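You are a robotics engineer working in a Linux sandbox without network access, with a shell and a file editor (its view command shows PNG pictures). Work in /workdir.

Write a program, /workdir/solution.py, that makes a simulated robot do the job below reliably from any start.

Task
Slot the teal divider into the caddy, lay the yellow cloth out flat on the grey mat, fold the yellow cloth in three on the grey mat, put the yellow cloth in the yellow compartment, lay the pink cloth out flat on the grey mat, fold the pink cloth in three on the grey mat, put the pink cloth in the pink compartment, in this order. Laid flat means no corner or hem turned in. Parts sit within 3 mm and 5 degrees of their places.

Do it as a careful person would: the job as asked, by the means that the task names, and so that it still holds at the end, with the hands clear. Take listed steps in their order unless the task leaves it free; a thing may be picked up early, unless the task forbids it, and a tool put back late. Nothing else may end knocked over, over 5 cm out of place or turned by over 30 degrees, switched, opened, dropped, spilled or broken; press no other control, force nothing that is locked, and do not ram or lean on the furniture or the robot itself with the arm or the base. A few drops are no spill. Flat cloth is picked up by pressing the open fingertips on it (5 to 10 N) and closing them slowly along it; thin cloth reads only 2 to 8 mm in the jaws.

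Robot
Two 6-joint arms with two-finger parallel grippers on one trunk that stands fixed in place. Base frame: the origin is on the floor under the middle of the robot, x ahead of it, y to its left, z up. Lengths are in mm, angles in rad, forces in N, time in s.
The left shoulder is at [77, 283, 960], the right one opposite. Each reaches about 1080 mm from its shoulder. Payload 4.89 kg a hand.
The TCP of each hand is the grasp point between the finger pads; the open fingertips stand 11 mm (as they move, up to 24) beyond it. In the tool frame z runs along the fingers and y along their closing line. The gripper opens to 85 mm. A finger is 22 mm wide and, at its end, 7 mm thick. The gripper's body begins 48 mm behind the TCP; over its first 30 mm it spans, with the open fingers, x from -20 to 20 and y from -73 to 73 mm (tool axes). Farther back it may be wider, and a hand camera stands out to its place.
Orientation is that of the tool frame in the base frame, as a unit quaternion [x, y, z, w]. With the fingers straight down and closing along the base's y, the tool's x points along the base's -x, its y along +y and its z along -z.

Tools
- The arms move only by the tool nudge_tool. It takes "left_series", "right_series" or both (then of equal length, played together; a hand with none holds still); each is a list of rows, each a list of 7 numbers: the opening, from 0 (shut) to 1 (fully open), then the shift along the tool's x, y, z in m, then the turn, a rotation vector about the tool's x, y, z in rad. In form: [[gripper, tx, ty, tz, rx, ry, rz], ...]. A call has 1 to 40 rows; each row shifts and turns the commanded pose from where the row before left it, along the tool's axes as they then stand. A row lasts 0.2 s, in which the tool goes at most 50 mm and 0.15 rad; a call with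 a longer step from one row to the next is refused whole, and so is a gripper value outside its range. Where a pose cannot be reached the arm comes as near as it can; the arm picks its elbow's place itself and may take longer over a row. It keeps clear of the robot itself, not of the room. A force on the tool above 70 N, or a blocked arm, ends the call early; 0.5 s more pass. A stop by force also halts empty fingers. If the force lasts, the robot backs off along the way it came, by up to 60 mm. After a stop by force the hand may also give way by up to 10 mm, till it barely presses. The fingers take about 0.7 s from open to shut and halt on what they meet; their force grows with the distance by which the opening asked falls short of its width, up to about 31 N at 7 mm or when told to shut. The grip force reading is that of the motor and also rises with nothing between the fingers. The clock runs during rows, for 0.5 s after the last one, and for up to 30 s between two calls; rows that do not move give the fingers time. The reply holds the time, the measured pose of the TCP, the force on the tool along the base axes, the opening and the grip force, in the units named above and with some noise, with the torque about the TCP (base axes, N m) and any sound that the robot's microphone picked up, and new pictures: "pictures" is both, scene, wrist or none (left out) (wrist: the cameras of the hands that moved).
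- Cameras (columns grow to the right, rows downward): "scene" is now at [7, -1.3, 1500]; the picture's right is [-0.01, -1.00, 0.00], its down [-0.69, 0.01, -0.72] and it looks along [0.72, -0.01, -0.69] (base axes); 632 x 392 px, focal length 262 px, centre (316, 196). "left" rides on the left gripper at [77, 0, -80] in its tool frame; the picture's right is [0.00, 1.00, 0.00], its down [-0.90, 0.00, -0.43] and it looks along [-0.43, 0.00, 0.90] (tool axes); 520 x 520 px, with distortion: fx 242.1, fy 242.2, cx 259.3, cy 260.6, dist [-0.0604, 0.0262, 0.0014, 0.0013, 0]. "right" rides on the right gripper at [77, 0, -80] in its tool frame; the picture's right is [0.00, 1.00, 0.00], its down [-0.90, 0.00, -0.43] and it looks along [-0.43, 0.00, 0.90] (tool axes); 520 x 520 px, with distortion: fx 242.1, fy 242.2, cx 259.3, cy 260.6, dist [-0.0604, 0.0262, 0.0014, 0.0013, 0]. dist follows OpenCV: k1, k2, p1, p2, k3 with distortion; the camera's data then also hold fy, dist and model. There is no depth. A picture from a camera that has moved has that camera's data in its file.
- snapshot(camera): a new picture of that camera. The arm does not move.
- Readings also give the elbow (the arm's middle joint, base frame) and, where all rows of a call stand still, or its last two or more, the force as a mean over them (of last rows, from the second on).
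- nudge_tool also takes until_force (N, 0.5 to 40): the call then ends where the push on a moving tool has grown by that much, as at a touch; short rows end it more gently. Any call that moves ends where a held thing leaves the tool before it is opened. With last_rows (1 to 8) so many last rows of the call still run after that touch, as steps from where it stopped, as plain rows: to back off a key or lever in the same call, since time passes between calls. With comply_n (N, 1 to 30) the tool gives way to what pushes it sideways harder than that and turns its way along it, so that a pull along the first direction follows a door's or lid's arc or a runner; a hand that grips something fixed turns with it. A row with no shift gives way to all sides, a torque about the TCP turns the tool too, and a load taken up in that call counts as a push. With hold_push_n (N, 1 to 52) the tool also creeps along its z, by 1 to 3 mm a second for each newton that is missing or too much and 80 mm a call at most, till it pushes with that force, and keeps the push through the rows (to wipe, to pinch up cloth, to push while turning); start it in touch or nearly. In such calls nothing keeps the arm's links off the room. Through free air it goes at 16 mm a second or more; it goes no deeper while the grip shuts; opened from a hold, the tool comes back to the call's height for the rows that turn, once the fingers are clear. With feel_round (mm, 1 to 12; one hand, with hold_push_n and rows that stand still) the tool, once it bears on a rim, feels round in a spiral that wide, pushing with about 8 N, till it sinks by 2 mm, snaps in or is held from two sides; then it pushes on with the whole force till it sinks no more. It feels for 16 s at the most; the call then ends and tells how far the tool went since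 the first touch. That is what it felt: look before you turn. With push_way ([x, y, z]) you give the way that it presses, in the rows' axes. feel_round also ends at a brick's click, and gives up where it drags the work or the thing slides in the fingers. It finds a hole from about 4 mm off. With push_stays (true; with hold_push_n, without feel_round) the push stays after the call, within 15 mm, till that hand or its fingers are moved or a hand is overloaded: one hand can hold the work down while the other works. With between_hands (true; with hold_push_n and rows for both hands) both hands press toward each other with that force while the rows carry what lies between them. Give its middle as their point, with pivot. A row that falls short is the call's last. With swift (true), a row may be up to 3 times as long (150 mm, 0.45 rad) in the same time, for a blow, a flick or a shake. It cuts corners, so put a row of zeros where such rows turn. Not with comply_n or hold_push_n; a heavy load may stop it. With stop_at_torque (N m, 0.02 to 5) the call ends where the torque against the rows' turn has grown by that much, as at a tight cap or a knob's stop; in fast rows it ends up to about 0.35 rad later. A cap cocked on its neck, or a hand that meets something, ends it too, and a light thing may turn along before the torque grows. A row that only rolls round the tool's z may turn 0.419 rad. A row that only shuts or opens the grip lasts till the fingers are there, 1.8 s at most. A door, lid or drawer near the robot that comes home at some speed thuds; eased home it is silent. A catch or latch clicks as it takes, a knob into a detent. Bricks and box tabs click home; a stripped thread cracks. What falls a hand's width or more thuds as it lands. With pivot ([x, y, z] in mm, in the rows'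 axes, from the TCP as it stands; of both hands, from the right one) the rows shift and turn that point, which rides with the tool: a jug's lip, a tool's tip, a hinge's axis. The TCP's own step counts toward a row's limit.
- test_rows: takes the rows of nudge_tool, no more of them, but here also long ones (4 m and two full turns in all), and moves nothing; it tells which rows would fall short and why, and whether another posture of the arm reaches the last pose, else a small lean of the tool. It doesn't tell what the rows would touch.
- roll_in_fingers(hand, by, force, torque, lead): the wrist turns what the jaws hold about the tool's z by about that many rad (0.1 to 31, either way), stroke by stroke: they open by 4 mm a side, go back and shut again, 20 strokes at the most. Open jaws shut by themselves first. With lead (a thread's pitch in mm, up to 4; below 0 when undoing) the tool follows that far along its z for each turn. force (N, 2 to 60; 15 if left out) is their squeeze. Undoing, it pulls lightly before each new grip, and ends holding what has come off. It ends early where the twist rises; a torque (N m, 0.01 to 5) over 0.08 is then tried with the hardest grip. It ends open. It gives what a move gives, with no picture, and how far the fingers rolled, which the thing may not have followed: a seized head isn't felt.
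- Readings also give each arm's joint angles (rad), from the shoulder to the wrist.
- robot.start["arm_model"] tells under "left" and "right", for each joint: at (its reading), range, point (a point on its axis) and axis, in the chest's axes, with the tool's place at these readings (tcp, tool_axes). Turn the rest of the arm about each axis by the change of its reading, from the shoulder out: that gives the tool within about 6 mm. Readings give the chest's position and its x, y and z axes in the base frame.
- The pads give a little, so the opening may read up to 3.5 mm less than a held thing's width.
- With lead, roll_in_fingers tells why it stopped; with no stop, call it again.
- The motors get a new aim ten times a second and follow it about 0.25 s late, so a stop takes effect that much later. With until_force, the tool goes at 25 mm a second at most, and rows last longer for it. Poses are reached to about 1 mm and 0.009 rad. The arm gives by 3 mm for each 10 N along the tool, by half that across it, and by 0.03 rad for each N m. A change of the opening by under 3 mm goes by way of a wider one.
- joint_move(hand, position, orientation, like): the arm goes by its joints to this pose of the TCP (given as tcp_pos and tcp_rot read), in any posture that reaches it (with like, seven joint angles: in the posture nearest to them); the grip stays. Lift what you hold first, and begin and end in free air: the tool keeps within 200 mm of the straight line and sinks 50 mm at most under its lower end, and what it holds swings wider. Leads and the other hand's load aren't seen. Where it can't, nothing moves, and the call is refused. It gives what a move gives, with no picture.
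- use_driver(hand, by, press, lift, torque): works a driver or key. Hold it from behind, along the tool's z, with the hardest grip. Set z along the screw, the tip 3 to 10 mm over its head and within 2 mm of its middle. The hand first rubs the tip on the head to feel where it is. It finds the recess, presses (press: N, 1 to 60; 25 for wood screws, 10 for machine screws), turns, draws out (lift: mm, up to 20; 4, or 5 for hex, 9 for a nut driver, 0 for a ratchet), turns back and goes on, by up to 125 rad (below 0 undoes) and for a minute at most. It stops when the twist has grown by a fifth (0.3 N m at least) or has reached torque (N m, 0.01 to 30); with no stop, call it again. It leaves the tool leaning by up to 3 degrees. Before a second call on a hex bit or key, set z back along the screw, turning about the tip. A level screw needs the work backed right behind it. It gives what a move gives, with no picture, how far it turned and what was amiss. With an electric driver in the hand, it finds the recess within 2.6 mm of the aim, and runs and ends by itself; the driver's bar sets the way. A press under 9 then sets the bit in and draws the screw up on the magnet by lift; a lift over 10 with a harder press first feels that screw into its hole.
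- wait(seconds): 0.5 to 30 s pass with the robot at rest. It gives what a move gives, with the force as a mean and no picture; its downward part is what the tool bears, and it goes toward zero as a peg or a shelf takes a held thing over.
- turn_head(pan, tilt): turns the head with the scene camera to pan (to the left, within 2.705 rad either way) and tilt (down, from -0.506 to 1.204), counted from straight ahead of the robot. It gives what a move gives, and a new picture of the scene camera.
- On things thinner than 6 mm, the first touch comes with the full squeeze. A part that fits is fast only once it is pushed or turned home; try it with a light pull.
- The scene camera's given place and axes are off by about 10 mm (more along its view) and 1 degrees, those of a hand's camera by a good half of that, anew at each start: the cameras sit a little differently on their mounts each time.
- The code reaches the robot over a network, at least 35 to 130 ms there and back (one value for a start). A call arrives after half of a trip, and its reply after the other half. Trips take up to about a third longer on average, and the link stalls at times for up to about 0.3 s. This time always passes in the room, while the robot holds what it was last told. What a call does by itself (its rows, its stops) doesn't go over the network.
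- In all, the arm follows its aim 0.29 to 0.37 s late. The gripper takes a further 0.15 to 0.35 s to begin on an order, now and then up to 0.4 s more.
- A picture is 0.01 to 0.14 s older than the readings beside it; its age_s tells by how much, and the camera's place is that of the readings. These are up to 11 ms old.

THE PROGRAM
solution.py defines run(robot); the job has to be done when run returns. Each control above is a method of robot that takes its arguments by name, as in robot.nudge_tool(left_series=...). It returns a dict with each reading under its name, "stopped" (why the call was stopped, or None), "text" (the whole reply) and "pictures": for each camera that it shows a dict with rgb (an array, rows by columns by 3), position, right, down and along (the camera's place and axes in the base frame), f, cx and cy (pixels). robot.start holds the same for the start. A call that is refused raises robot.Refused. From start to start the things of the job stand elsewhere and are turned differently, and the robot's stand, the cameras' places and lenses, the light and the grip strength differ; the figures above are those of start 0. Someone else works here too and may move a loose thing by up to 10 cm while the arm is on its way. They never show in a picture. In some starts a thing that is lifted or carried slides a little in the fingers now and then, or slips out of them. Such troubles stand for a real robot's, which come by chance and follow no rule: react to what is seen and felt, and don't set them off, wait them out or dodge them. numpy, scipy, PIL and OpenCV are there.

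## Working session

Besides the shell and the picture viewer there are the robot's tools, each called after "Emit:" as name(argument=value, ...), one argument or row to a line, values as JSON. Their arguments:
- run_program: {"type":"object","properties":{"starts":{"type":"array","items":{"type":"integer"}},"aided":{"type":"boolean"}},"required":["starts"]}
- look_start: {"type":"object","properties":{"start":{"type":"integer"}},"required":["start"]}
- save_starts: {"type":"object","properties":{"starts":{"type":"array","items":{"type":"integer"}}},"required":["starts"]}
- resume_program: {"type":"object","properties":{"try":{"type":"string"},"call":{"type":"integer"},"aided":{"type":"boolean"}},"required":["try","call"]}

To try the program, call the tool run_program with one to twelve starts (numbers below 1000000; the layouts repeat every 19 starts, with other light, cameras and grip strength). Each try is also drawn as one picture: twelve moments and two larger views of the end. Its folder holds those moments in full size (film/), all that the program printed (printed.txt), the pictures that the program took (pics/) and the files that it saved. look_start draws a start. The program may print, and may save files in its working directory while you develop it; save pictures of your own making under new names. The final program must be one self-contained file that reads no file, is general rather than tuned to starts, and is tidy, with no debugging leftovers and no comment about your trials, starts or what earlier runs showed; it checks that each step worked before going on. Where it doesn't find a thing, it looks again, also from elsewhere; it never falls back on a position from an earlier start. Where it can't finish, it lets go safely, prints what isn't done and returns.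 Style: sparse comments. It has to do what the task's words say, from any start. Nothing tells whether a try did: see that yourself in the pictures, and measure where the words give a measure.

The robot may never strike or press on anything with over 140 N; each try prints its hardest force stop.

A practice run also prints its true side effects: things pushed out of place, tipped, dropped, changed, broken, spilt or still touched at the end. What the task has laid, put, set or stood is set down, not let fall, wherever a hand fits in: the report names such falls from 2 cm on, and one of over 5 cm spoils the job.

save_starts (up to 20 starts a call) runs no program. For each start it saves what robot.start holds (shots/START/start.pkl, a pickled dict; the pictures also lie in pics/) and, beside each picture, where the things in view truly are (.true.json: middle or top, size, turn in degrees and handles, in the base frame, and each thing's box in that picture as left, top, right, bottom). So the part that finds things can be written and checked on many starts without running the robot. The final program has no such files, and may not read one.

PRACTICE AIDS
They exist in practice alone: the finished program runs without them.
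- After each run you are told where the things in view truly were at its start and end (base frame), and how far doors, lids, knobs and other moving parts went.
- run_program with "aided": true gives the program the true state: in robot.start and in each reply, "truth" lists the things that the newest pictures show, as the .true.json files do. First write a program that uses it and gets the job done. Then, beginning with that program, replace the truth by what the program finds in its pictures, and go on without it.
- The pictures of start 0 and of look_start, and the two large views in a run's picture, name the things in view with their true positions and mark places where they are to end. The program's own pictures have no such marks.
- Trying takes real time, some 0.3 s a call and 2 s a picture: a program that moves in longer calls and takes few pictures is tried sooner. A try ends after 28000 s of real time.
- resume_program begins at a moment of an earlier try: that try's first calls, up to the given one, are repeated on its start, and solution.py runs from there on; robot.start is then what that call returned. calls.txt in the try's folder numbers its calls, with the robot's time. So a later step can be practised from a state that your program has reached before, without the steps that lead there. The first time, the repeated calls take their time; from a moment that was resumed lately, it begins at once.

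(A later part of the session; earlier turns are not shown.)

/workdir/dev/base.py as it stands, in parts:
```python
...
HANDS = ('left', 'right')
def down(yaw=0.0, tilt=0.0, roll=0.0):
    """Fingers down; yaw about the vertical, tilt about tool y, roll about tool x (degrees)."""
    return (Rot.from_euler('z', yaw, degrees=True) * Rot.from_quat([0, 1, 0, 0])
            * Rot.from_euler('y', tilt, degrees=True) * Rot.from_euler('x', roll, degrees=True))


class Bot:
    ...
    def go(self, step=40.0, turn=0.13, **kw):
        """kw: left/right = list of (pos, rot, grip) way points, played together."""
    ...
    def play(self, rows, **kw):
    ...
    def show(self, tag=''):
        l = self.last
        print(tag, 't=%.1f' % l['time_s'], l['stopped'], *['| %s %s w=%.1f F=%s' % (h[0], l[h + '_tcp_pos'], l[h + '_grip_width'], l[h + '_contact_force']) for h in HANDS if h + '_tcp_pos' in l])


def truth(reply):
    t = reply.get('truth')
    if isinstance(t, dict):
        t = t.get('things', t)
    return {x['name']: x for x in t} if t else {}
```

Emit:
run_program(
  starts=[1],
  aided=true,
)

```text
start 1: the program ran to its end; ended at 19 s after 6 calls; force stops 0; side effects: none; picture: runs/002_start1/film.png
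truly, at the start (base frame, mm): caddy divider middle [904.0, -158.0, 768.0], turned -101.0 degrees; yellow cloth middle [596.0, 238.0, 756.0]; grey mat top [660.0, -75.0, 742.0], turned -90.0 degrees; yellow compartment top [665.0, -335.0, 745.0], turned -90.0 degrees; pink cloth middle [769.0, 218.0, 757.0]; pink compartment top [665.0, -465.0, 745.0], turned -90.0 degrees; cloth caddy middle [665.0, -400.0, 760.0], turned -90.0 degrees; wash tub middle [685.0, 230.0, 757.0], turned -97.0 degrees; tin middle [615.0, 420.0, 749.0], turned -78.0 degrees; ring cutter middle [715.0, 420.0, 750.0], turned -90.0 degrees; pink box right front ear middle [589.0, 518.0, 741.0], turned to -0.0 degrees (shut 90.0, open 0.0); pink box right side middle [691.0, 518.0, 741.0], turned to 0.0 degrees (shut 90.0, open 0.0); pink box right back ear middle [793.0, 518.0, 741.0], turned to 0.0 degrees (shut 90.0, open 0.0)
truly, at the end (base frame, mm): caddy divider middle [904.0, -158.0, 768.0], turned -101.0 degrees; yellow cloth middle [596.0, 238.0, 756.0]; grey mat top [660.0, -75.0, 742.0], turned -90.0 degrees; pink cloth middle [769.0, 218.0, 757.0]; divider rest middle [904.0, -158.0, 749.0], turned -101.0 degrees; wash tub middle [685.0, 230.0, 757.0], turned -97.0 degrees; tin middle [615.0, 420.0, 749.0], turned -78.0 degrees; ring cutter middle [715.0, 420.0, 750.0], turned -90.0 degrees; pink box right front ear middle [589.0, 518.0, 741.0], turned to -0.0 degrees (shut 90.0, open 0.0); pink box right side middle [691.0, 518.0, 741.0], turned to 0.0 degrees (shut 90.0, open 0.0); cloth caddy middle [665.0, -400.0, 760.0], turned -90.0 degrees; pink box wall top middle [561.0, 630.0, 741.0], turned to -0.0 degrees (shut 90.0, open 0.0); pink box front wall middle [590.0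, 630.0, 741.0], turned to -0.0 degrees (shut 90.0, open 0.0); pink box inner wall middle [533.0, 630.0, 741.0], turned to -0.0 degrees (shut 90.0, open 0.0); pink box middle [691.0, 630.0, 741.0], turned -90.0 degrees; pink box right lid wing middle [893.0, 529.0, 741.0], turned to 0.0 degrees (shut 90.0, open 0.0)
truly, parts that move: pink box right front ear turns from 90 (shut) to 0 (open) degrees: -0 at the start, -0 to -0 on the way, -0 at the end; pink box right side turns from 90 (shut) to 0 (open) degrees: 0 at the start, 0 to 0 on the way, 0 at the end; pink box right back ear turns from 90 (shut) to 0 (open) degrees: 0 at the start, 0 to 0 on the way, 0 at the end; pink box front wall turns from 90 (shut) to 0 (open) degrees: -0 at the start, -0 to -0 on the way, -0 at the end; pink box wall top turns from 90 (shut) to 0 (open) degrees: -0 at the start, -0 to -0 on the way, -0 at the end; pink box right lid wing turns from 90 (shut) to 0 (open) degrees: 0 at the start, 0 to 0 on the way, 0 at the end; pink box inner wall turns from 90 (shut) to 0 (open) degrees: -0 at the start, -0 to -0 on the way, -0 at the end
.0, 741.0], 'now': -0.0, 'shut_open': [90.0, 0.0]}, {'name': 'pink box right side', 'centre': [691.0, 518.0, 741.0], 'moves': 'turns', 'axis': [-1.0, 0.0, 0.0], 'pivot': [691.0, 543.0, 741.0], 'now': 0.0, 'shut_open': [90.0, 0.0]}, {'name': 'pink box right back ear', 'centre': [793.0, 518.0, 741.0], 'handles': [[814.0, 523.0, 741.0]], 'moves': 'turns', 'axis': [0.0, -1.0, 0.0], 'pivot': [765.0, 518.0, 741.0], 'now': 0.0, 'shut_open': [90.0, 0.0]}]
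['Refused', 'start']
time_s: 2.1
left_tcp_pos: [597.4, 239.9, 877.9]
left_tcp_rot: [0.001, 0.976, -0.001, -0.216]
left_contact_force: [-0.5, 0.7, 0.4]
left_ft_torque: [0.0, -0.02, 0.0]
left_grip_width: 85.5
left_grip_force: 0.0
left_joint angles: [0.072, 0.531, 0.0, 1.538, 1.634, 1.539, 0.063]
left_elbow: [271.2, 397.8, 1324.0]
right_tcp_pos: [666.0, -399.4, 920.2]
right_tcp_rot: [0.001, 0.977, -0.001, -0.215]
right_contact_force: [0.1, 0.2, 0.3]
right_ft_torque: [0.01, 0.03, -0.01]
right_grip_width: 85.2
right_grip_force: 0.1
right_joint angles: [-0.161, 0.586, 0.0, 1.33, 1.487, 1.639, -0.145]
right_elbow: [293.9, -450.1, 1312.0]
left joints allow a turn about the tool's z of: [2.967, -2.967]
right joints allow a turn about the tool's z of: [3.142, -2.793]
chest position: [-0.1, -0.0, 960.0]
chest axes: [[1.0, -0.0001, 0.0], [0.0001, 1.0, 0.0], [0.0, 0.0, 1.0]]
head pan, tilt: [-0.15, 0.838]
dict_keys(['stopped', 'text', 'time_s', 'left_tcp_pos', 'left_tcp_rot', 'left_contact_force', 'left_ft_torque', 'left_grip_width', 'left_grip_force', 'left_joint angles', 'left_elbow', 'right_tcp_pos', 'right_tcp_rot', 'right_contact_force', 'right_ft_torque', 'right_grip_width', 'right_grip_force', 'right_joint angles', 'right_elbow', "left joints allow a turn about the tool's z of", "right joints allow a turn about the tool's z of", 'chest position', 'chest axes', 'head pan, tilt', 'truth', 'pictures'])
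4.23003077507019
 t=4.5 None | l [768.0, 216.5, 876.9] w=85.5 F=[1.0, -0.2, -0.1] | r [792.5, -400.3, 831.3] w=85.2 F=[0.2, -0.1, 0.0]
 t=6.7 None | l [738.1, 218.1, 824.7] w=85.5 F=[1.0, 0.2, 0.2] | r [534.6, -399.4, 826.9] w=85.2 F=[-0.1, -0.4, -1.0]
 t=10.1 None | l [567.3, 238.0, 827.1] w=85.5 F=[0.9, -0.1, -0.4] | r [536.8, -401.0, 830.9] w=85.2 F=[0.8, -0.4, 0.1]
 t=15.8 None | l [567.4, 238.2, 827.1] w=85.5 F=[-0.3, -0.1, -0.7] | r [865.2, -159.9, 869.0] w=85.2 F=[0.3, 0.6, -0.4]
 t=19.1 None | l [567.4, 237.8, 827.1] w=85.5 F=[-0.3, 0.7, 0.1] | r [902.8, -156.9, 838.3] w=85.2 F=[-0.5, -0.4, -0.1]
31.011732816696167
```

```bash
cd /workdir; ls -R runs/002_start1; cat runs/002_start1/calls.txt | cut -c1-300; cat > dev/mont.py <<'EOF'
import sys,glob
from PIL import Image, ImageDraw
def mont(files,out,cols=3,scale=1.0):
    ims=[Image.open(f).convert('RGB') for f in files]
    w=int(max(i.width for i in ims)*scale);h=int(max(i.height for i in ims)*scale)
    W=Image.new('RGB',(w*min(cols,len(ims)),h*((len(ims)+cols-1)//cols)))
    for k,(i,f) in enumerate(zip(ims,files)):
        i=i.resize((int(i.width*scale),int(i.height*scale)),Image.LANCZOS)
        ImageDraw.Draw(i).text((3,3),f.split('/')[-1] if len(set(x.split('/')[1] for x in files))==1 else f.split('/')[1]+' '+f.split('/')[-1],fill=(255,60,60))
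        W.paste(i,((k%cols)*w,(k//cols)*h))
    W.save(out)
if __name__=='__main__':
    mont(sys.argv[4:],sys.argv[1],int(sys.argv[2]),float(sys.argv[3]))
EOF
python3 dev/mont.py v/a.png 3 1 runs/002_start1/pics/00[1-9]_right.png; python3 dev/mont.py v/b.png 2 1.5 runs/002_start1/pics/00[1-9]_left.png
```

```text
runs/002_start1:
calls.txt
film
film.png
pics
printed.txt
solution.py

runs/002_start1/film:
00_0s.png
01_0s.png
02_7s.png
03_7s.png
04_7s.png
05_16s.png
06_16s.png
07_19s.png
08_19s.png
09_19s.png
10_19s.png
11_19s.png

runs/002_start1/pics:
000_left.json
000_left.png
000_right.json
000_right.png
000_scene.json
000_scene.png
001_left.json
001_left.png
001_right.json
001_right.png
002_left.json
002_left.png
002_right.json
002_right.png
003_left.json
003_left.png
003_right.json
003_right.png
005_left.json
005_left.png
005_right.json
005_right.png
006_right.json
006_right.png
008_right.json
008_right.png
008_scene.json
008_scene.png
1 2.1 s nudge_tool
2 4.5 s nudge_tool
3 6.7 s nudge_tool
4 10.1 s nudge_tool
5 15.8 s nudge_tool
6 19.1 s nudge_tool
```

View /workdir/v/a.png

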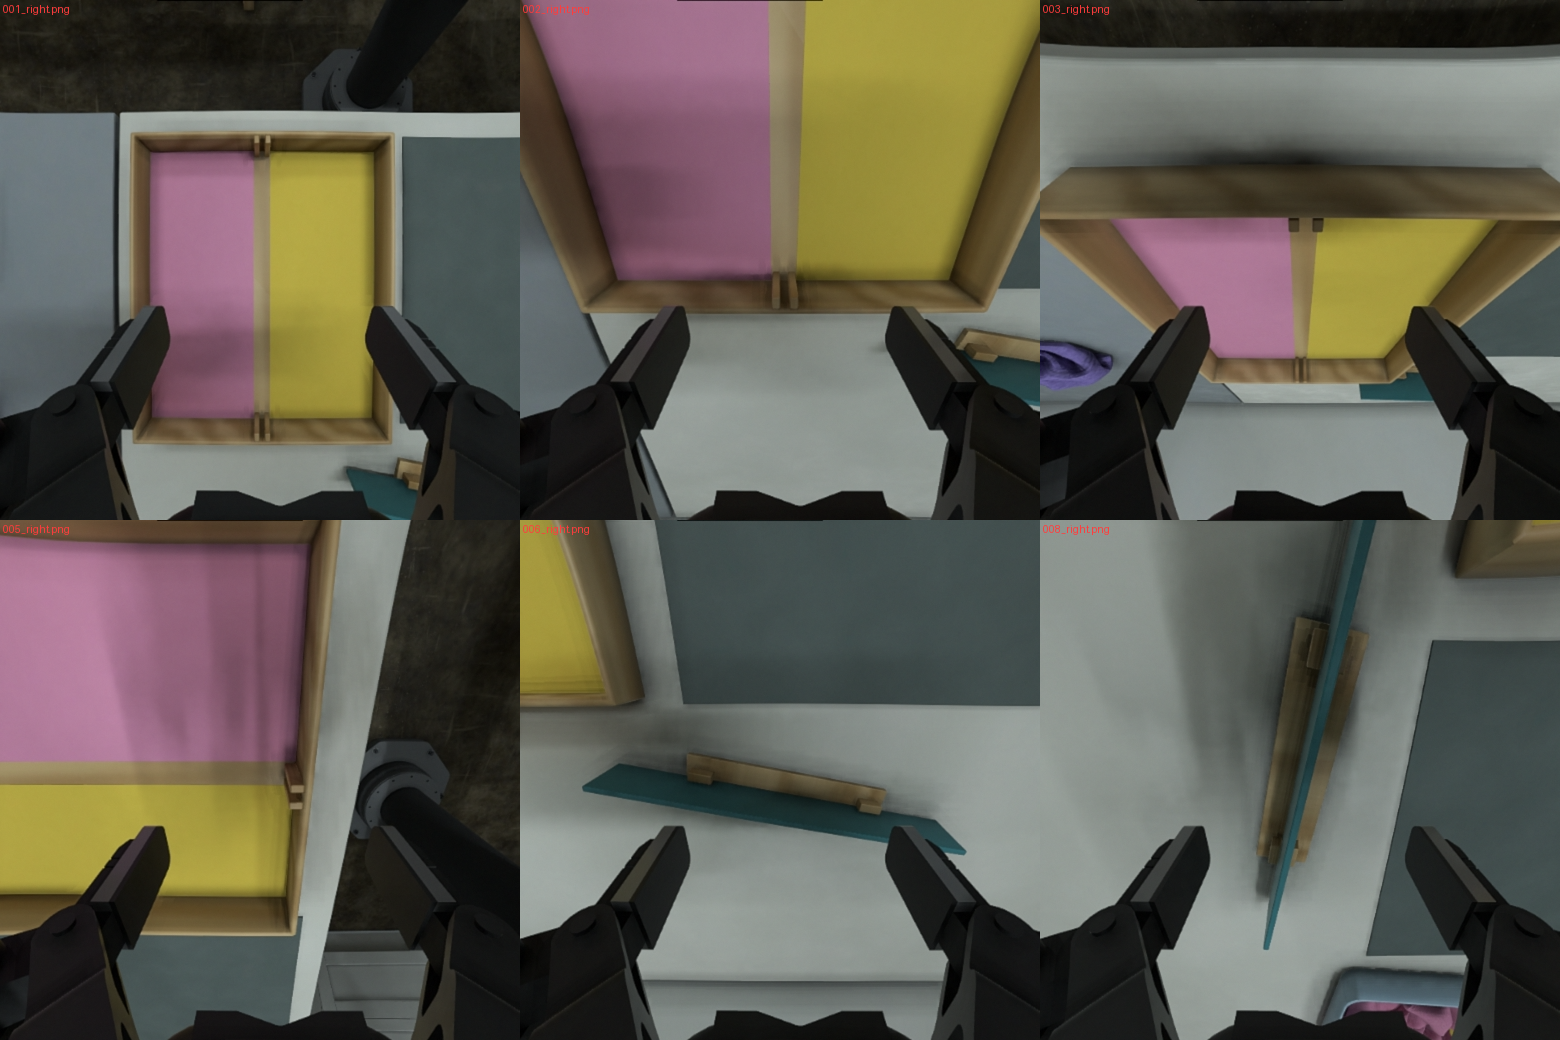

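View /workdir/v/b.png

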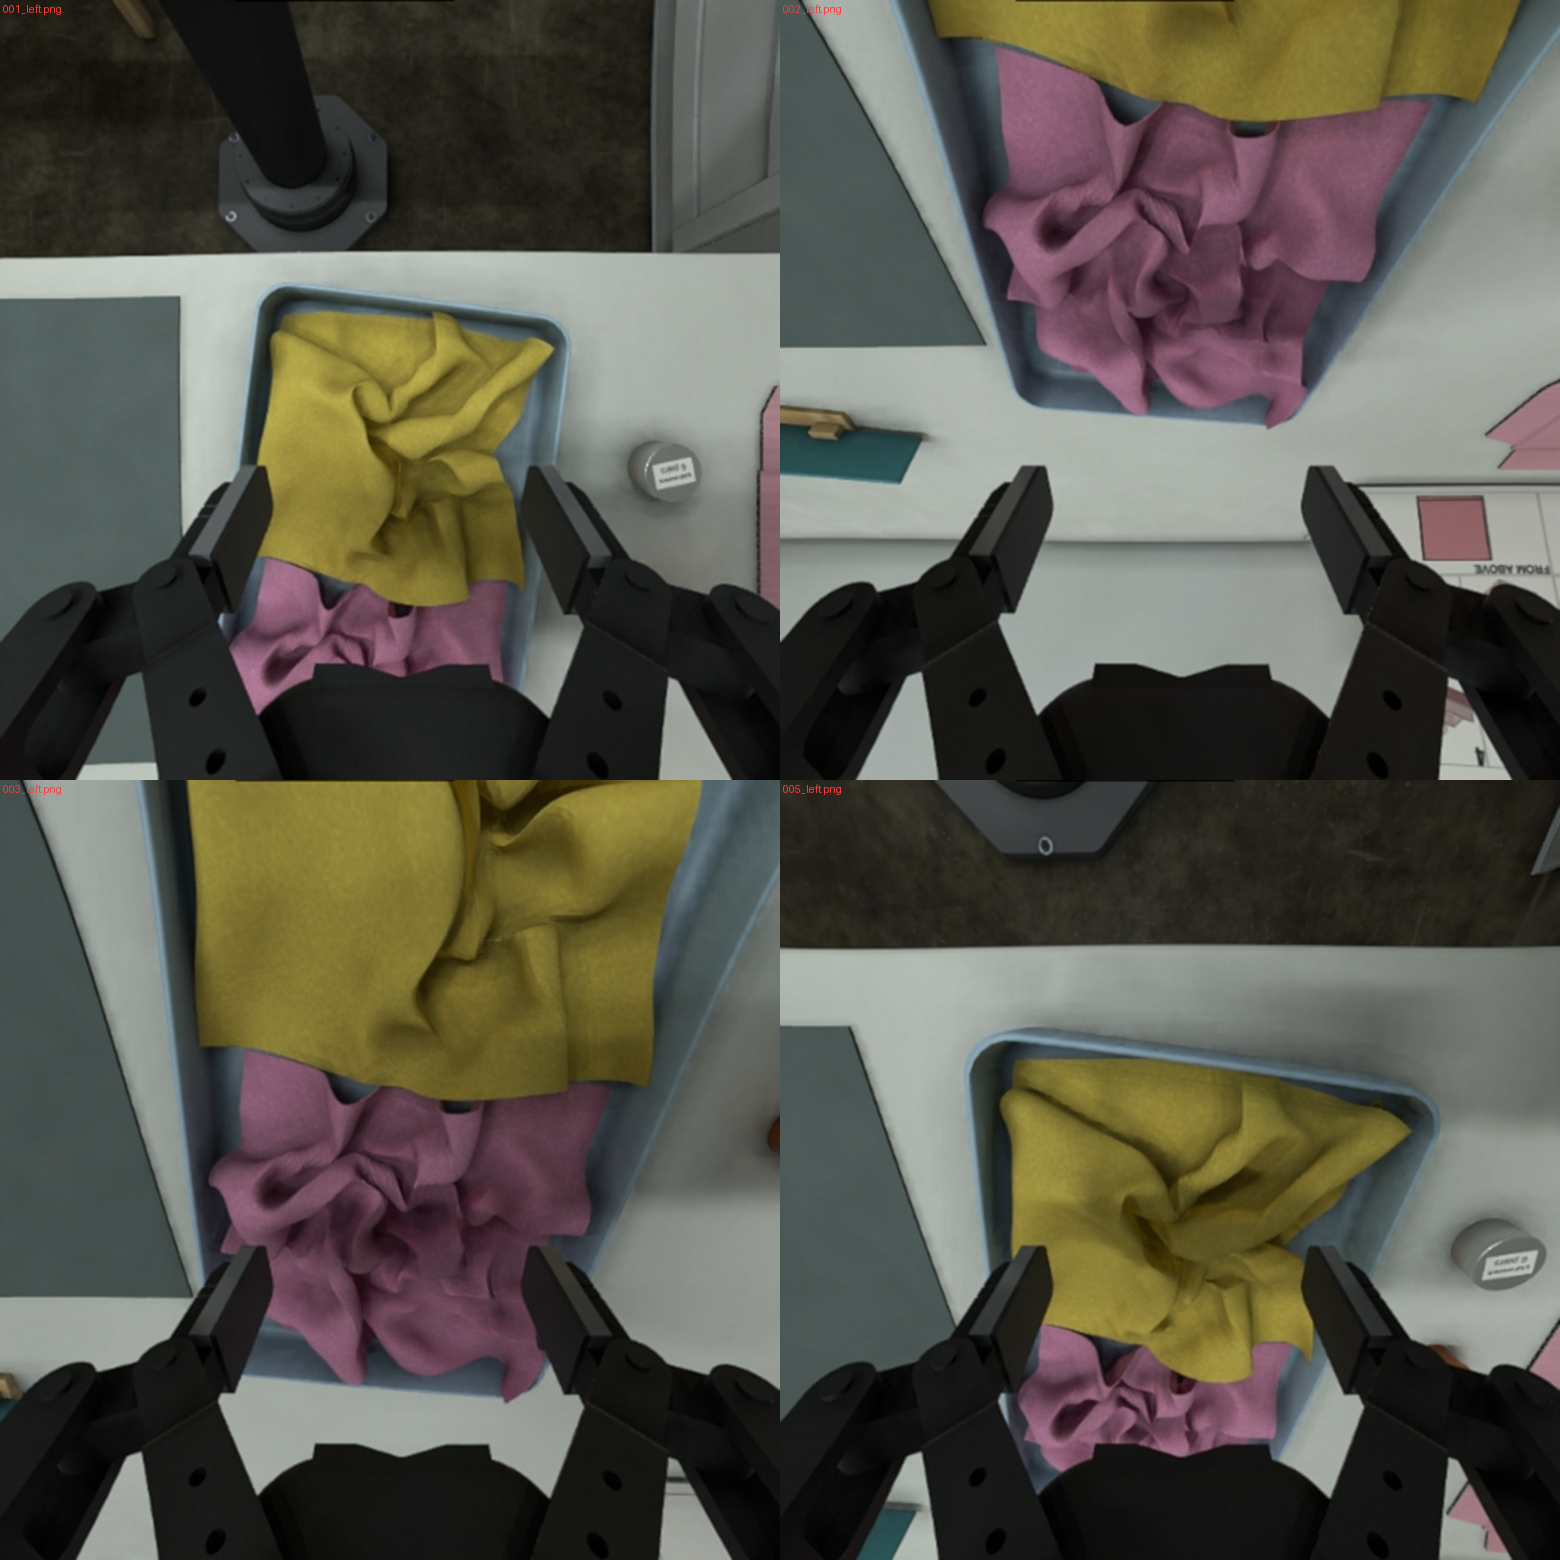

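View /workdir/runs/002_start1/film.png

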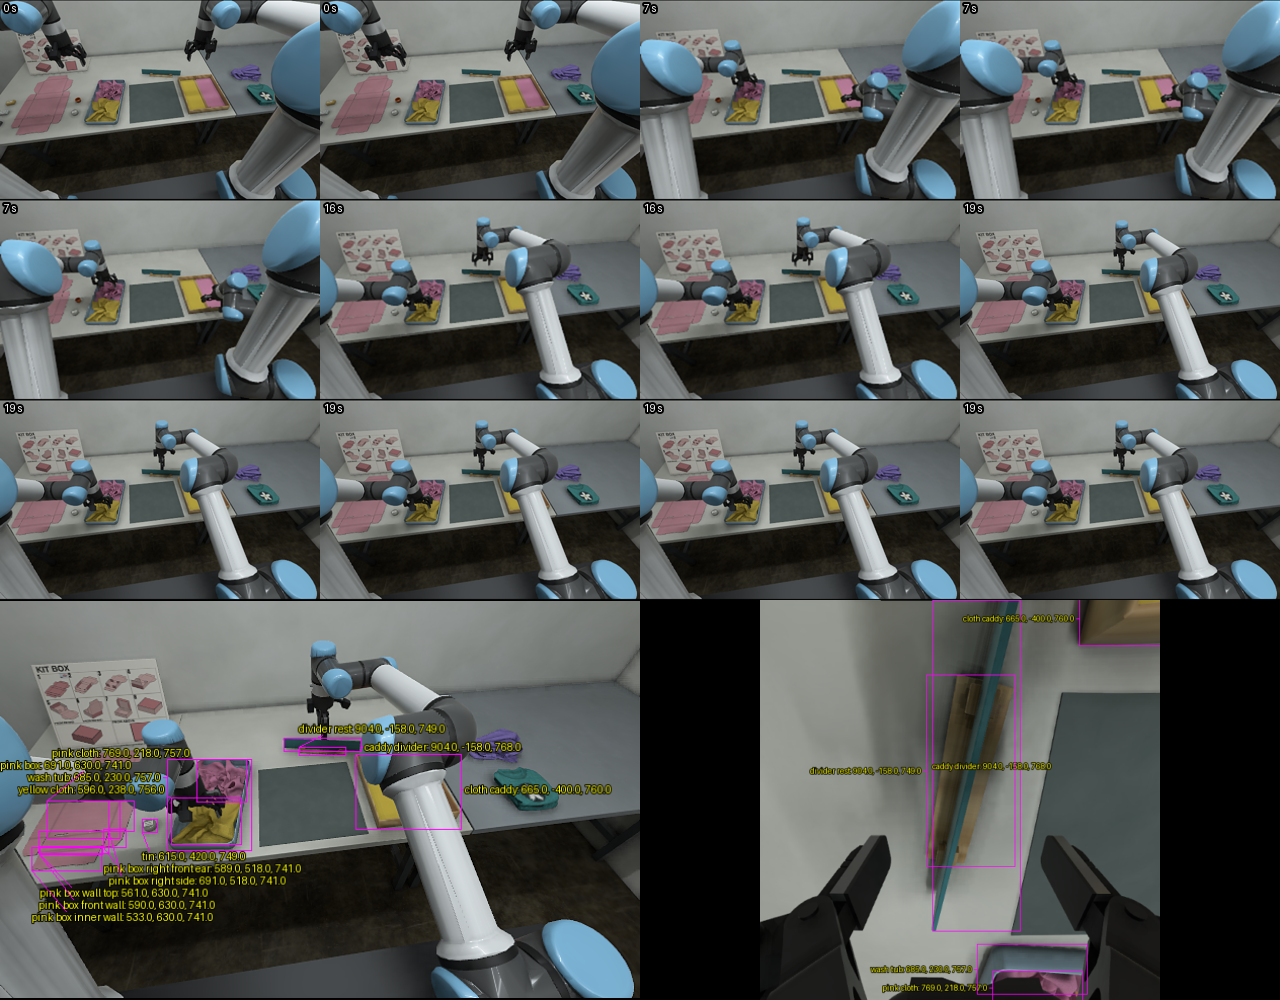

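```bash
cd /workdir; cat > dev/cam.py <<'EOF'
import json, numpy as np, cv2
from PIL import Image
def load(path):
    p=json.load(open(path.replace('.png','.json'))); p['rgb']=np.array(Image.open(path).convert('RGB'))
    for k in ('position','right','down','along'): p[k]=np.array(p[k],float)
    return p
def project(p,X):
    X=np.asarray(X,float); d=X-p['position']
    z=d@p['along']; x=d@p['right']/z; y=d@p['down']/z
    k1,k2,p1,p2,k3=p.get('dist',[0]*5)
    r2=x*x+y*y; s=1+r2*(k1+r2*(k2+r2*k3))
    xd=x*s+2*p1*x*y+p2*(r2+2*x*x); yd=y*s+p1*(r2+2*y*y)+2*p2*x*y
    return np.stack([p['f']*xd+p['cx'],p.get('fy',p['f'])*yd+p['cy']],-1)
def ortho(p,x0,x1,y0,y1,z,res=1.0):
    xs=np.arange(x1,x0,-res); ys=np.arange(y1,y0,-res)
    X,Y=np.meshgrid(xs,ys,indexing='ij')
    uv=project(p,np.stack([X,Y,np.full_like(X,z)],-1)).astype(np.float32)
    return cv2.remap(p['rgb'],uv[...,0],uv[...,1],cv2.INTER_CUBIC)
EOF
python3 - <<'EOF'
import sys; sys.path.insert(0,'dev')
from cam import *
C=[[690,321,763],[531,342,745],[510,161,745],[673,139,758],[871,289,756],[693,319,745],[676,152,745],[852,148,745]]
outs=[]
for f in ['001_left','005_left']:
    p=load(f'runs/002_start1/pics/{f}.png')
    im=cv2.resize(p['rgb'],None,fx=2,fy=2,interpolation=cv2.INTER_CUBIC)
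    for u in project(p,C): cv2.circle(im,tuple(int(v) for v in (u+.5)*2),4,(255,0,0),1)
    outs.append(im[320:900,250:950])
p=load('runs/002_start1/pics/002_right.png')
a=cv2.resize(p['rgb'][250:330,215:315],None,fx=7,fy=7,interpolation=cv2.INTER_CUBIC)[:400]
a=cv2.resize(p['rgb'][262:319,215:315],(700,400),interpolation=cv2.INTER_CUBIC)
p=load('runs/002_start1/pics/005_right.png')
b=cv2.resize(p['rgb'][235:292,245:345],(700,400),interpolation=cv2.INTER_CUBIC)
Image.fromarray(np.vstack([np.hstack(outs),np.hstack([a,b])])).save('v/a.png')
EOF
```

```text
(no output)
```

View /workdir/v/a.png

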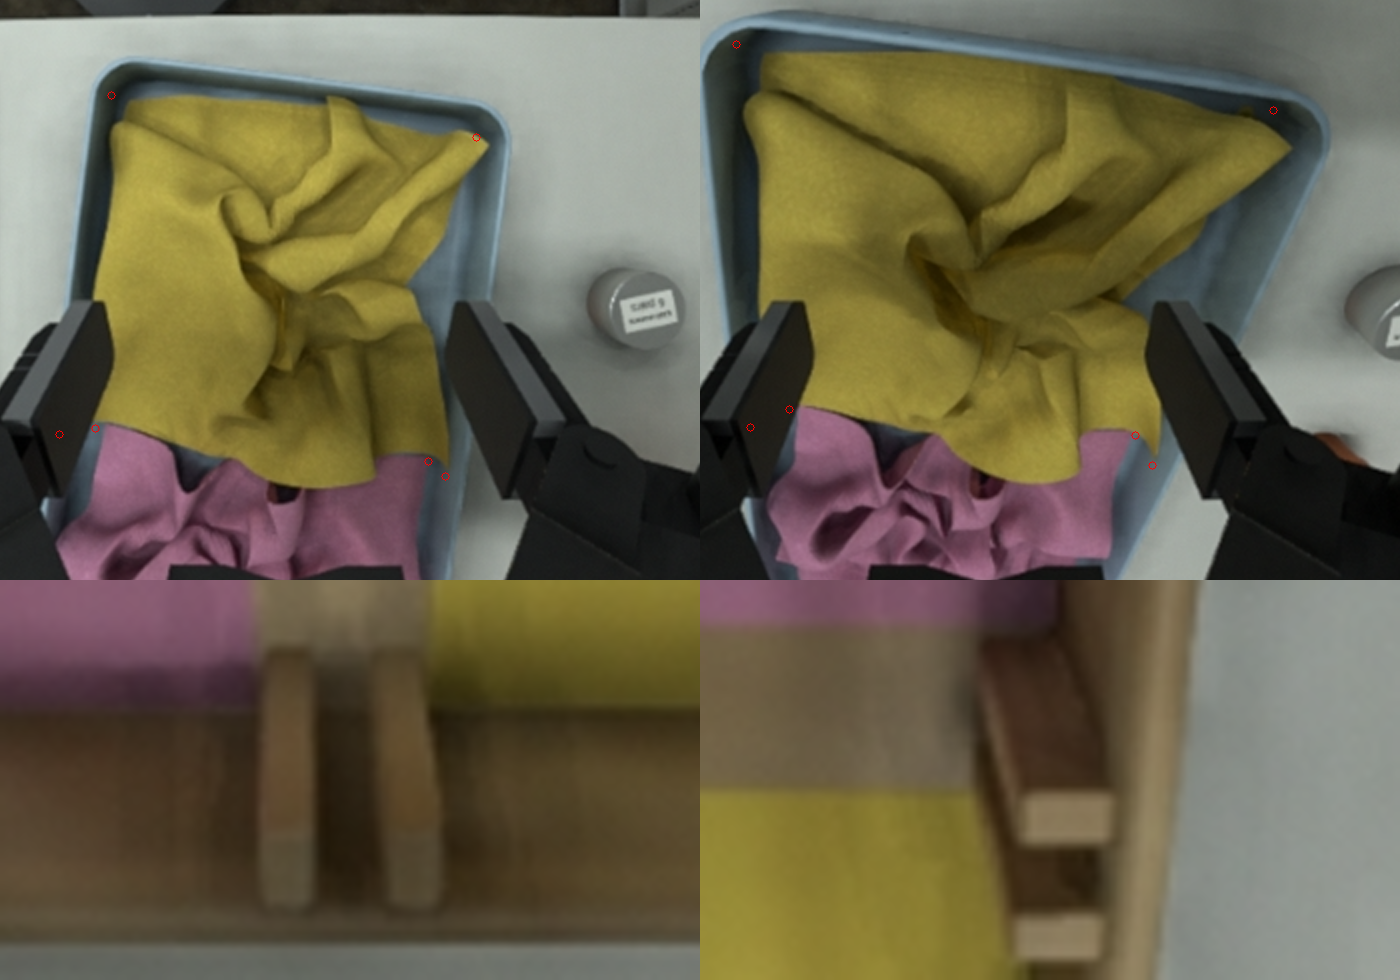

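```bash
cd /workdir; cat >> dev/cam.py <<'EOF'
def rays(p,uv):
    uv=np.asarray(uv,float).reshape(-1,1,2)
    K=np.array([[p['f'],0,p['cx']],[0,p.get('fy',p['f']),p['cy']],[0,0,1]])
    n=cv2.undistortPoints(uv,K,np.array(p.get('dist',[0]*5),float)).reshape(-1,2)
    d=n[:,:1]*p['right']+n[:,1:]*p['down']+p['along']
    return d/np.linalg.norm(d,axis=1,keepdims=True)
def tri(obs):
    A=0;b=0
    for p,uv in obs:
        d=rays(p,uv)[0]; M=np.eye(3)-np.outer(d,d); A=A+M; b=b+M@p['position']
    return np.linalg.solve(A,b)
def plane(p,uv,z):
    d=rays(p,uv); return p['position']+d*((z-p['position'][2])/d[:,2:])
EOF
python3 - <<'EOF'
import sys; sys.path.insert(0,'dev')
from cam import *
np.set_printoptions(precision=1,suppress=True)
P={k:load(f'runs/002_start1/pics/00{k}_left.png') for k in (1,2,3,5)}
print('y far -y',tri([(P[3],(133,177)),(P[2],(104.7,24.7))]))
print('y far +y',tri([(P[3],(432.7,204)),(P[2],(465,67)),(P[5],(354.7,388)),(P[1],(349,393))]))
print('y near +y tip',tri([(P[1],(554/1.5,347/1.5)),(P[5],((1411-780)/1.5,(1130-780)/1.5))]))
print('y near -y a',tri([(P[1],(285/1.5,316/1.5)),(P[5],((1016-780)/1.5,(1060-780)/1.5))]))
print('y near -y b',tri([(P[1],(273/1.5,334/1.5)),(P[5],((1003-780)/1.5,(1094-780)/1.5))]))
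print('p near -y',tri([(P[2],((998-780)/1.5,49/1.5)),(P[1],(266/1.5,560/1.5)),(P[5],((1042-780)/1.5,(1326-780)/1.5))]))
print('p near +y',tri([(P[2],((1430-780)/1.5,103/1.5)),(P[1],(507/1.5,581/1.5)),(P[3],(608/1.5,(1086-780)/1.5))]))
print('p far +y',tri([(P[2],((1270-780)/1.5,429/1.5)),(P[3],(508/1.5,(1402-780)/1.5))]))
print('p far -y',tri([(P[2],((1146-780)/1.5,414/1.5)),(P[3],(360/1.5,(1384-780)/1.5))]))
EOF
```

```text
y far -y [682.1 113.9 698.4]
y far +y [692.5 326.5 755.6]
y near +y tip [536.8 337.7 767. ]
y near -y a [513.4 170.8 745.5]
y near -y b [526.5 165.5 753.1]
p near -y [681.1 154.4 738.9]
p near +y [698.1 323.6 731.3]
p far +y [943.5 309.9 730.1]
p far -y [904.6 197.  740.8]
```

```bash
cd /workdir; cat > dev/e2.py <<'EOF'
def still(g, n):
    return [[g, 0, 0, 0, 0, 0, 0]] * n

def pinch(b, hands, g0, force=7):
    n = 10
    rows = {h: still(g0, 6) + [[g0 * (1 - (k + 1) / n), 0, 0, 0, 0, 0, 0] for k in range(n)] + still(0, 4) for h in hands}
    return b.play(rows, hold_push_n=force, pictures='wrist')

def run(robot):
    b = Bot(robot)
    t0 = time.time()
    ax = np.array([np.cos(np.radians(-7)), np.sin(np.radians(-7)), 0]); ay = np.array([-ax[1], ax[0], 0])
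    L = np.array([690, 321, 745.]) - 30 * ax - 20 * ay
    R = np.array([675, 150, 745.]) - 30 * ax + 20 * ay
    g = 40 / 85
    b.go(left=(L + [0, 0, 200], down(-97), g), right=(R + [0, -60, 200], down(83), g), pictures='wrist'); b.show('above')
    b.go(left=(L + [0, 0, 60], down(-97), g), right=(R + [0, 0, 60], down(83), g), pictures='both'); b.show('near')
    print(time.time() - t0)
    for h, P in (('left', L), ('right', R)):
        b.go(**{h: (P + [0, 0, 15], None, g)}, step=5, until_force=3, pictures='wrist'); b.show('touch')
        print(time.time() - t0)
    for h in HANDS:
        r = pinch(b, [h], g); b.show('pinch'); print(r['text'])
        print(time.time() - t0)
    b.go(left=(L + [0, 0, 80], None, 0), right=(R + [0, 0, 80], None, 0), step=20, pictures='both'); b.show('lift')
    print(time.time() - t0)
    b.go(left=([600, 200, 1100], down(-90), 0), right=([600, 0, 1100], down(90), 0), step=30, pictures='both'); b.show('lift')
    print(time.time() - t0)
    print(truth(b.last).get('yellow cloth'))
EOF
cat dev/base.py dev/e2.py > solution.py
```

```text
(no output)
```

Emit:
run_program(
  starts=[1],
  aided=true,
)

```text
start 1: the program ran to its end; ended at 37 s after 8 calls; force stops 0; side effects: polish yellow is still touched; picture: runs/003_start1/film.png
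truly, at the start (base frame, mm): caddy divider middle [904.0, -158.0, 768.0], turned -101.0 degrees; yellow cloth middle [596.0, 238.0, 756.0]; grey mat top [660.0, -75.0, 742.0], turned -90.0 degrees; yellow compartment top [665.0, -335.0, 745.0], turned -90.0 degrees; pink cloth middle [769.0, 218.0, 757.0]; pink compartment top [665.0, -465.0, 745.0], turned -90.0 degrees; cloth caddy middle [665.0, -400.0, 760.0], turned -90.0 degrees; wash tub middle [685.0, 230.0, 757.0], turned -97.0 degrees; tin middle [615.0, 420.0, 749.0], turned -78.0 degrees; ring cutter middle [715.0, 420.0, 750.0], turned -90.0 degrees; pink box right front ear middle [589.0, 518.0, 741.0], turned to -0.0 degrees (shut 90.0, open 0.0); pink box right side middle [691.0, 518.0, 741.0], turned to 0.0 degrees (shut 90.0, open 0.0); pink box right back ear middle [793.0, 518.0, 741.0], turned to 0.0 degrees (shut 90.0, open 0.0)
truly, at the end (base frame, mm): caddy divider middle [904.0, -158.0, 768.0], turned -101.0 degrees; yellow cloth middle [596.0, 84.0, 995.0]; grey mat top [660.0, -75.0, 742.0], turned -90.0 degrees; yellow compartment top [665.0, -335.0, 745.0], turned -90.0 degrees; pink cloth middle [767.0, 218.0, 757.0]; pink compartment top [665.0, -465.0, 745.0], turned -90.0 degrees; wash tub middle [685.0, 230.0, 757.0], turned -97.0 degrees; tin middle [615.0, 420.0, 749.0], turned -78.0 degrees; ring cutter middle [715.0, 420.0, 750.0], turned -90.0 degrees
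truly, parts that move: pink box right front ear turns from 90 (shut) to 0 (open) degrees: -0 at the start, -0 to -0 on the way, -0 at the end; pink box right side turns from 90 (shut) to 0 (open) degrees: 0 at the start, 0 to 0 on the way, 0 at the end; pink box right back ear turns from 90 (shut) to 0 (open) degrees: 0 at the start, 0 to 0 on the way, 0 at the end; pink box right lid wing turns from 90 (shut) to 0 (open) degrees: 0 at the start, 0 to 0 on the way, 0 at the end; pink box front wall turns from 90 (shut) to 0 (open) degrees: -0 at the start, -0 to -0 on the way, -0 at the end; pink box wall top turns from 90 (shut) to 0 (open) degrees: -0 at the start, -0 to -0 on the way, -0 at the end; pink box inner wall turns from 90 (shut) to 0 (open) degrees: -0 at the start, -0 to -0 on the way, -0 at the end; pink box back wall turns from 90 (shut) to 0 (open) degrees: -0 at the start, -0 to -0 on the way, -0 at the end
.3] w=2.1 F=[0.7, -0.5, 7.0] | r [647.8, 172.7, 767.9] w=40.3 F=[-0.2, 0.2, -0.3]
time_s: 22.1
left_tcp_pos: [658.8, 305.4, 769.3]
left_tcp_rot: [0.748, 0.663, 0.004, 0.001]
left_contact_force: [0.7, -0.5, 7.0]
left_mean force: [-0.32, 0.05, 7.01]
left_ft_torque: [0.01, 0.0, -0.02]
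left_grip_width: 2.1
left_grip_force: 33.9
left_joint angles: [-0.031, 0.602, 0.0, 1.84, 2.449, 1.573, -1.723]
left_elbow: [300.7, 421.9, 1310.0]
right_tcp_pos: [647.8, 172.7, 767.9]
right_tcp_rot: [-0.661, 0.75, -0.001, 0.002]
right_contact_force: [-0.2, 0.2, -0.3]
right_mean force: [0.05, -0.03, 0.22]
right_ft_torque: [-0.02, 0.0, 0.0]
right_grip_width: 40.3
right_grip_force: 0.0
right_joint angles: [0.628, 1.044, 0.0, 0.96, 2.009, 1.573, -0.817]
right_elbow: [350.9, -196.9, 1171.7]
left joints allow a turn about the tool's z of: [1.222, -4.712]
chest position: [-0.2, -0.1, 960.0]
chest axes: [[1.0, 0.0, 0.0001], [0.0, 1.0, 0.0001], [-0.0001, -0.0001, 1.0]]
head pan, tilt: [-0.15, 0.838]
93.1047260761261
pinch t=32.4 None | l [658.6, 305.2, 769.3] w=2.1 F=[0.3, -0.2, 7.1] | r [648.0, 173.3, 769.2] w=2.0 F=[-0.8, 0.5, 6.7]
time_s: 32.4
left_tcp_pos: [658.6, 305.2, 769.3]
left_tcp_rot: [0.748, 0.663, 0.004, 0.001]
left_contact_force: [0.3, -0.2, 7.1]
left_mean force: [0.46, -0.33, 6.81]
left_ft_torque: [0.0, -0.02, 0.03]
left_grip_width: 2.1
left_grip_force: 33.8
left_joint angles: [-0.031, 0.602, 0.0, 1.84, 2.449, 1.573, -1.723]
left_elbow: [300.7, 421.9, 1310.0]
right_tcp_pos: [648.0, 173.3, 769.2]
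right_tcp_rot: [-0.662, 0.749, -0.001, 0.004]
right_contact_force: [-0.8, 0.5, 6.7]
right_mean force: [-0.41, 0.35, 7.06]
right_ft_torque: [-0.01, 0.02, 0.04]
right_grip_width: 2.0
right_grip_force: 16.9
right_joint angles: [0.63, 1.042, 0.0, 0.962, 2.012, 1.573, -0.819]
right_elbow: [352.8, -199.2, 1173.9]
right joints allow a turn about the tool's z of: [3.84, -2.094]
chest position: [-0.4, -0.1, 960.0]
chest axes: [[1.0, 0.0, 0.0003], [0.0, 1.0, 0.0001], [-0.0003, -0.0001, 1.0]]
head pan, tilt: [-0.15, 0.838]
151.41273999214172
lift t=33.7 None | l [657.8, 304.9, 821.6] w=2.1 F=[0.1, 0.7, 0.1] | r [647.4, 172.9, 822.0] w=2.0 F=[-0.5, -0.6, 0.2]
162.53562450408936
lift t=36.9 None | l [601.0, 196.8, 1102.1] w=2.1 F=[0.2, -12.4, 0.1] | r [597.7, 5.3, 1101.8] w=2.0 F=[-0.1, 11.9, 0.2]
180.90742421150208
{'name': 'yellow cloth', 'centre': [596.0, 84.0, 995.0], 'corners': [[603.0, 223.0, 1076.0], [603.0, 223.0, 1076.0], [566.0, -31.0, 999.0], [612.0, -37.0, 1062.0]], 'top_z': 1095.0}
```

```bash
cd /workdir; R=runs/003_start1; grep -E "t=|^[0-9]" $R/printed.txt; ls $R/pics/*.png | xargs -n1 basename | tr '\n' ' '; python3 dev/mont.py v/a.png 4 0.8 $(ls $R/pics/*.png | tail -n 12)
```

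```text
above t=3.6 None | l [657.0, 305.2, 944.1] w=40.0 F=[-0.4, 0.8, 0.3] | r [646.7, 113.7, 945.8] w=40.5 F=[0.3, 0.5, 0.1]
near t=5.1 None | l [657.7, 304.1, 805.8] w=40.0 F=[-0.5, 1.0, -0.2] | r [649.8, 173.3, 805.9] w=40.5 F=[0.0, 0.3, -0.3]
10.759084701538086
touch t=7.8 stopped in row 10 (left hand): the force on the tool changed by as much as was asked; the commanded pose now lies on the row's line, as far along as the tool got | l [658.7, 305.2, 767.8] w=40.5 F=[-0.5, -0.1, 2.5] | r [649.9, 173.1, 806.1] w=40.5 F=[0.2, -0.2, -0.7]
20.662957191467285
touch t=10.5 stopped in row 10 (right hand): the force on the tool changed by as much as was asked; the commanded pose now lies on the row's line, as far along as the tool got | l [658.6, 305.2, 767.9] w=40.5 F=[0.6, 1.4, 1.5] | r [648.2, 173.7, 767.5] w=41.0 F=[0.2, -0.6, 0.9]
34.26511025428772
pinch t=22.1 None | l [658.8, 305.4, 769.3] w=2.1 F=[0.7, -0.5, 7.0] | r [647.8, 172.7, 767.9] w=40.3 F=[-0.2, 0.2, -0.3]
93.1047260761261
pinch t=32.4 None | l [658.6, 305.2, 769.3] w=2.1 F=[0.3, -0.2, 7.1] | r [648.0, 173.3, 769.2] w=2.0 F=[-0.8, 0.5, 6.7]
151.41273999214172
lift t=33.7 None | l [657.8, 304.9, 821.6] w=2.1 F=[0.1, 0.7, 0.1] | r [647.4, 172.9, 822.0] w=2.0 F=[-0.5, -0.6, 0.2]
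162.53562450408936
lift t=36.9 None | l [601.0, 196.8, 1102.1] w=2.1 F=[0.2, -12.4, 0.1] | r [597.7, 5.3, 1101.8] w=2.0 F=[-0.1, 11.9, 0.2]
180.90742421150208
000_left.png 000_right.png 000_scene.png 001_left.png 001_right.png 002_left.png 002_right.png 002_scene.png 003_left.png 004_right.png 006_left.png 008_right.png 010_left.png 010_right.png 010_scene.png 011_left.png 011_right.png 011_scene.png 
```

View /workdir/v/a.png

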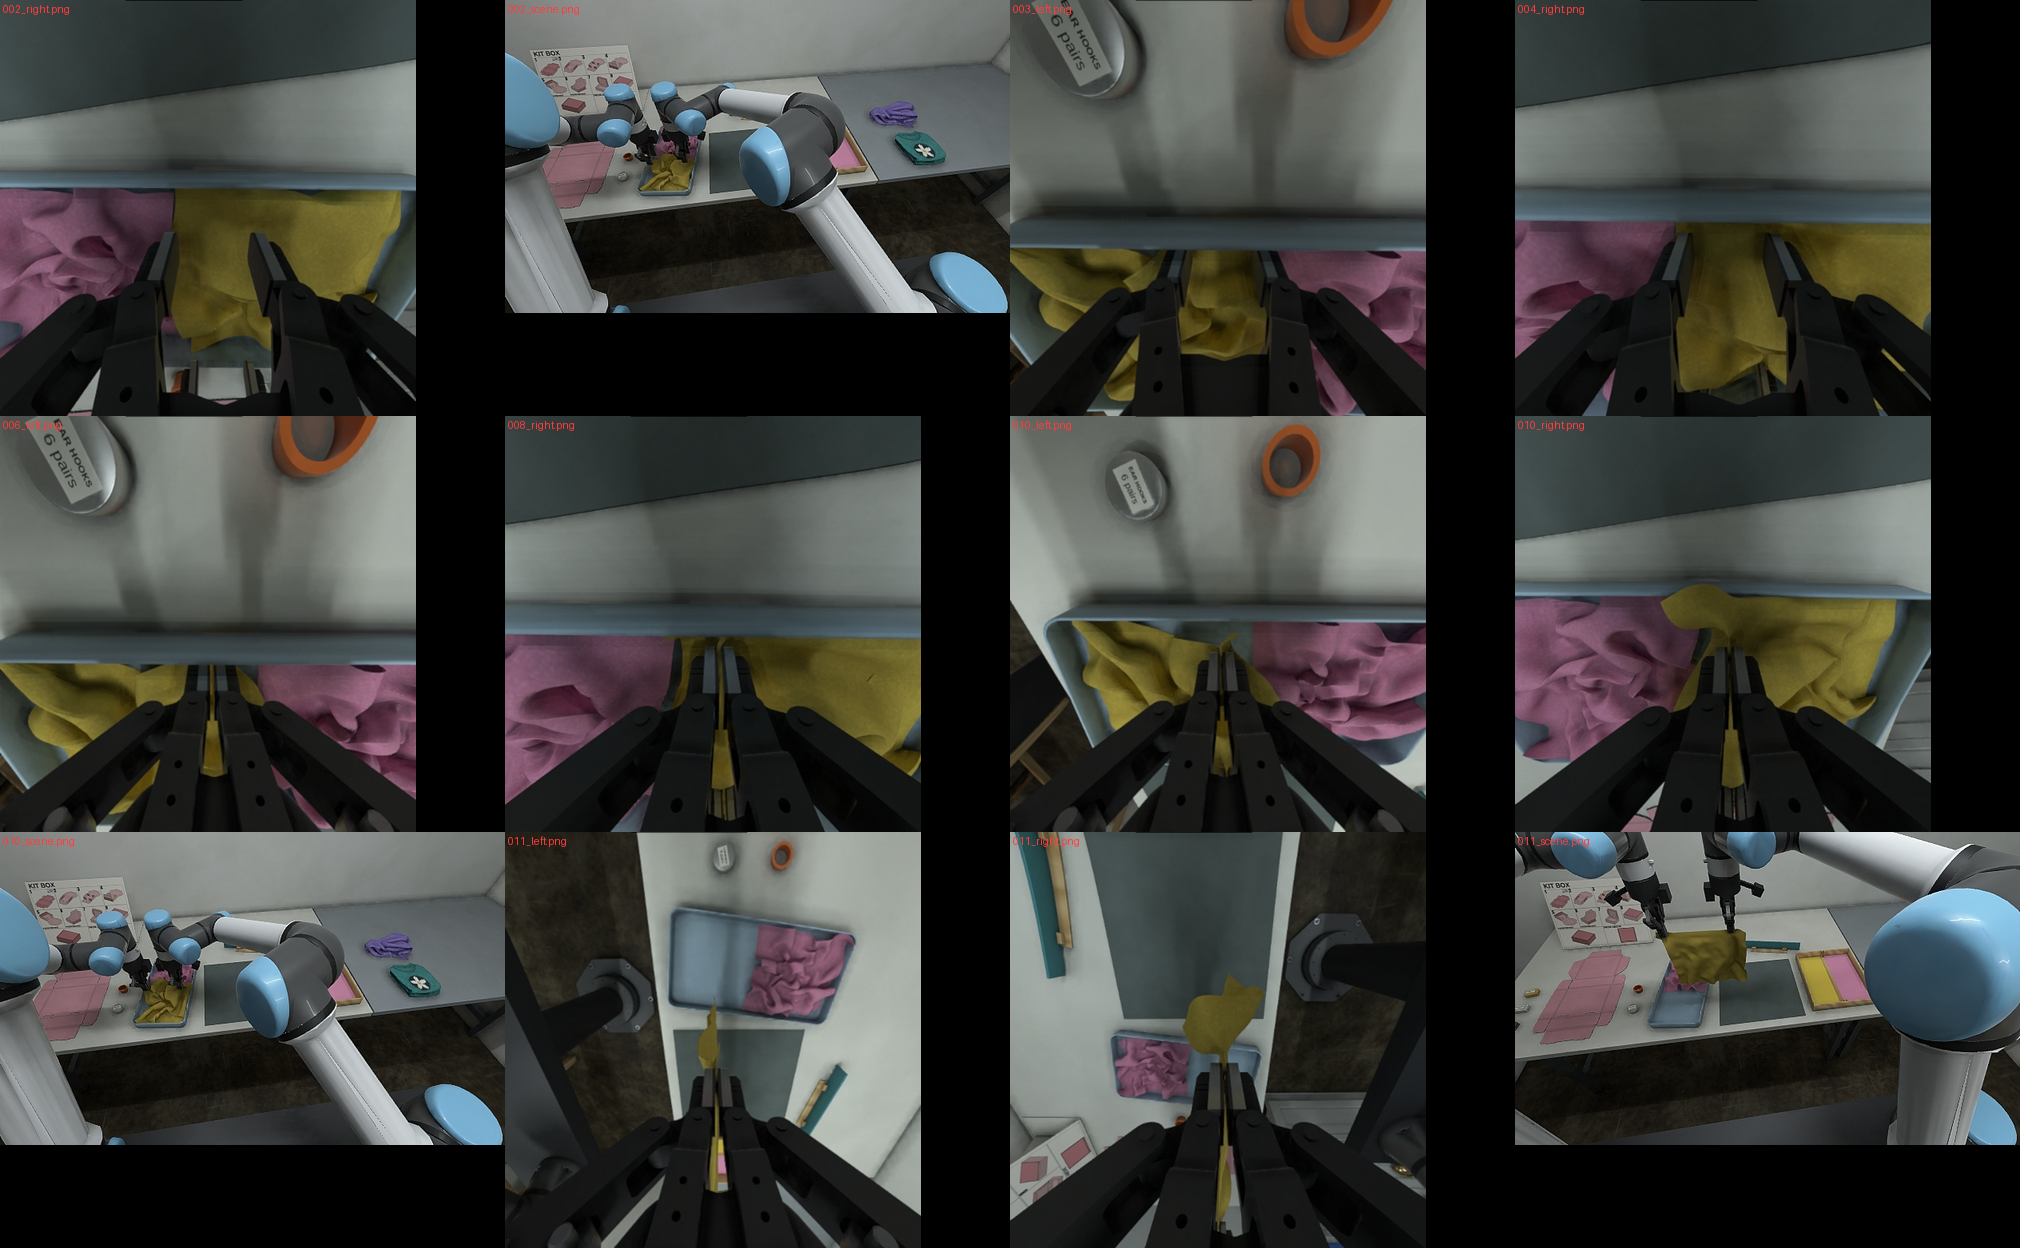

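```bash
cd /workdir; python3 - <<'EOF'
import sys; sys.path.insert(0,'dev')
from cam import *
p=load('runs/003_start1/pics/011_scene.png')
a=cv2.resize(p['rgb'][70:210,160:320],None,fx=4,fy=4,interpolation=cv2.INTER_CUBIC)
q=load('runs/003_start1/pics/011_right.png'); b=cv2.resize(q['rgb'][160:440,190:350],None,fx=2,fy=2,interpolation=cv2.INTER_CUBIC)
q=load('runs/003_start1/pics/011_left.png'); c=cv2.resize(q['rgb'][160:440,190:350],None,fx=2,fy=2,interpolation=cv2.INTER_CUBIC)
Image.fromarray(np.hstack([a,b,c])).save('v/a.png')
EOF
cat runs/003_start1/calls.txt
```

```text
1 3.6 s nudge_tool
2 5.1 s nudge_tool
3 7.8 s nudge_tool
4 10.5 s nudge_tool
5 22.1 s nudge_tool
6 32.4 s nudge_tool
7 33.7 s nudge_tool
8 36.9 s nudge_tool
```

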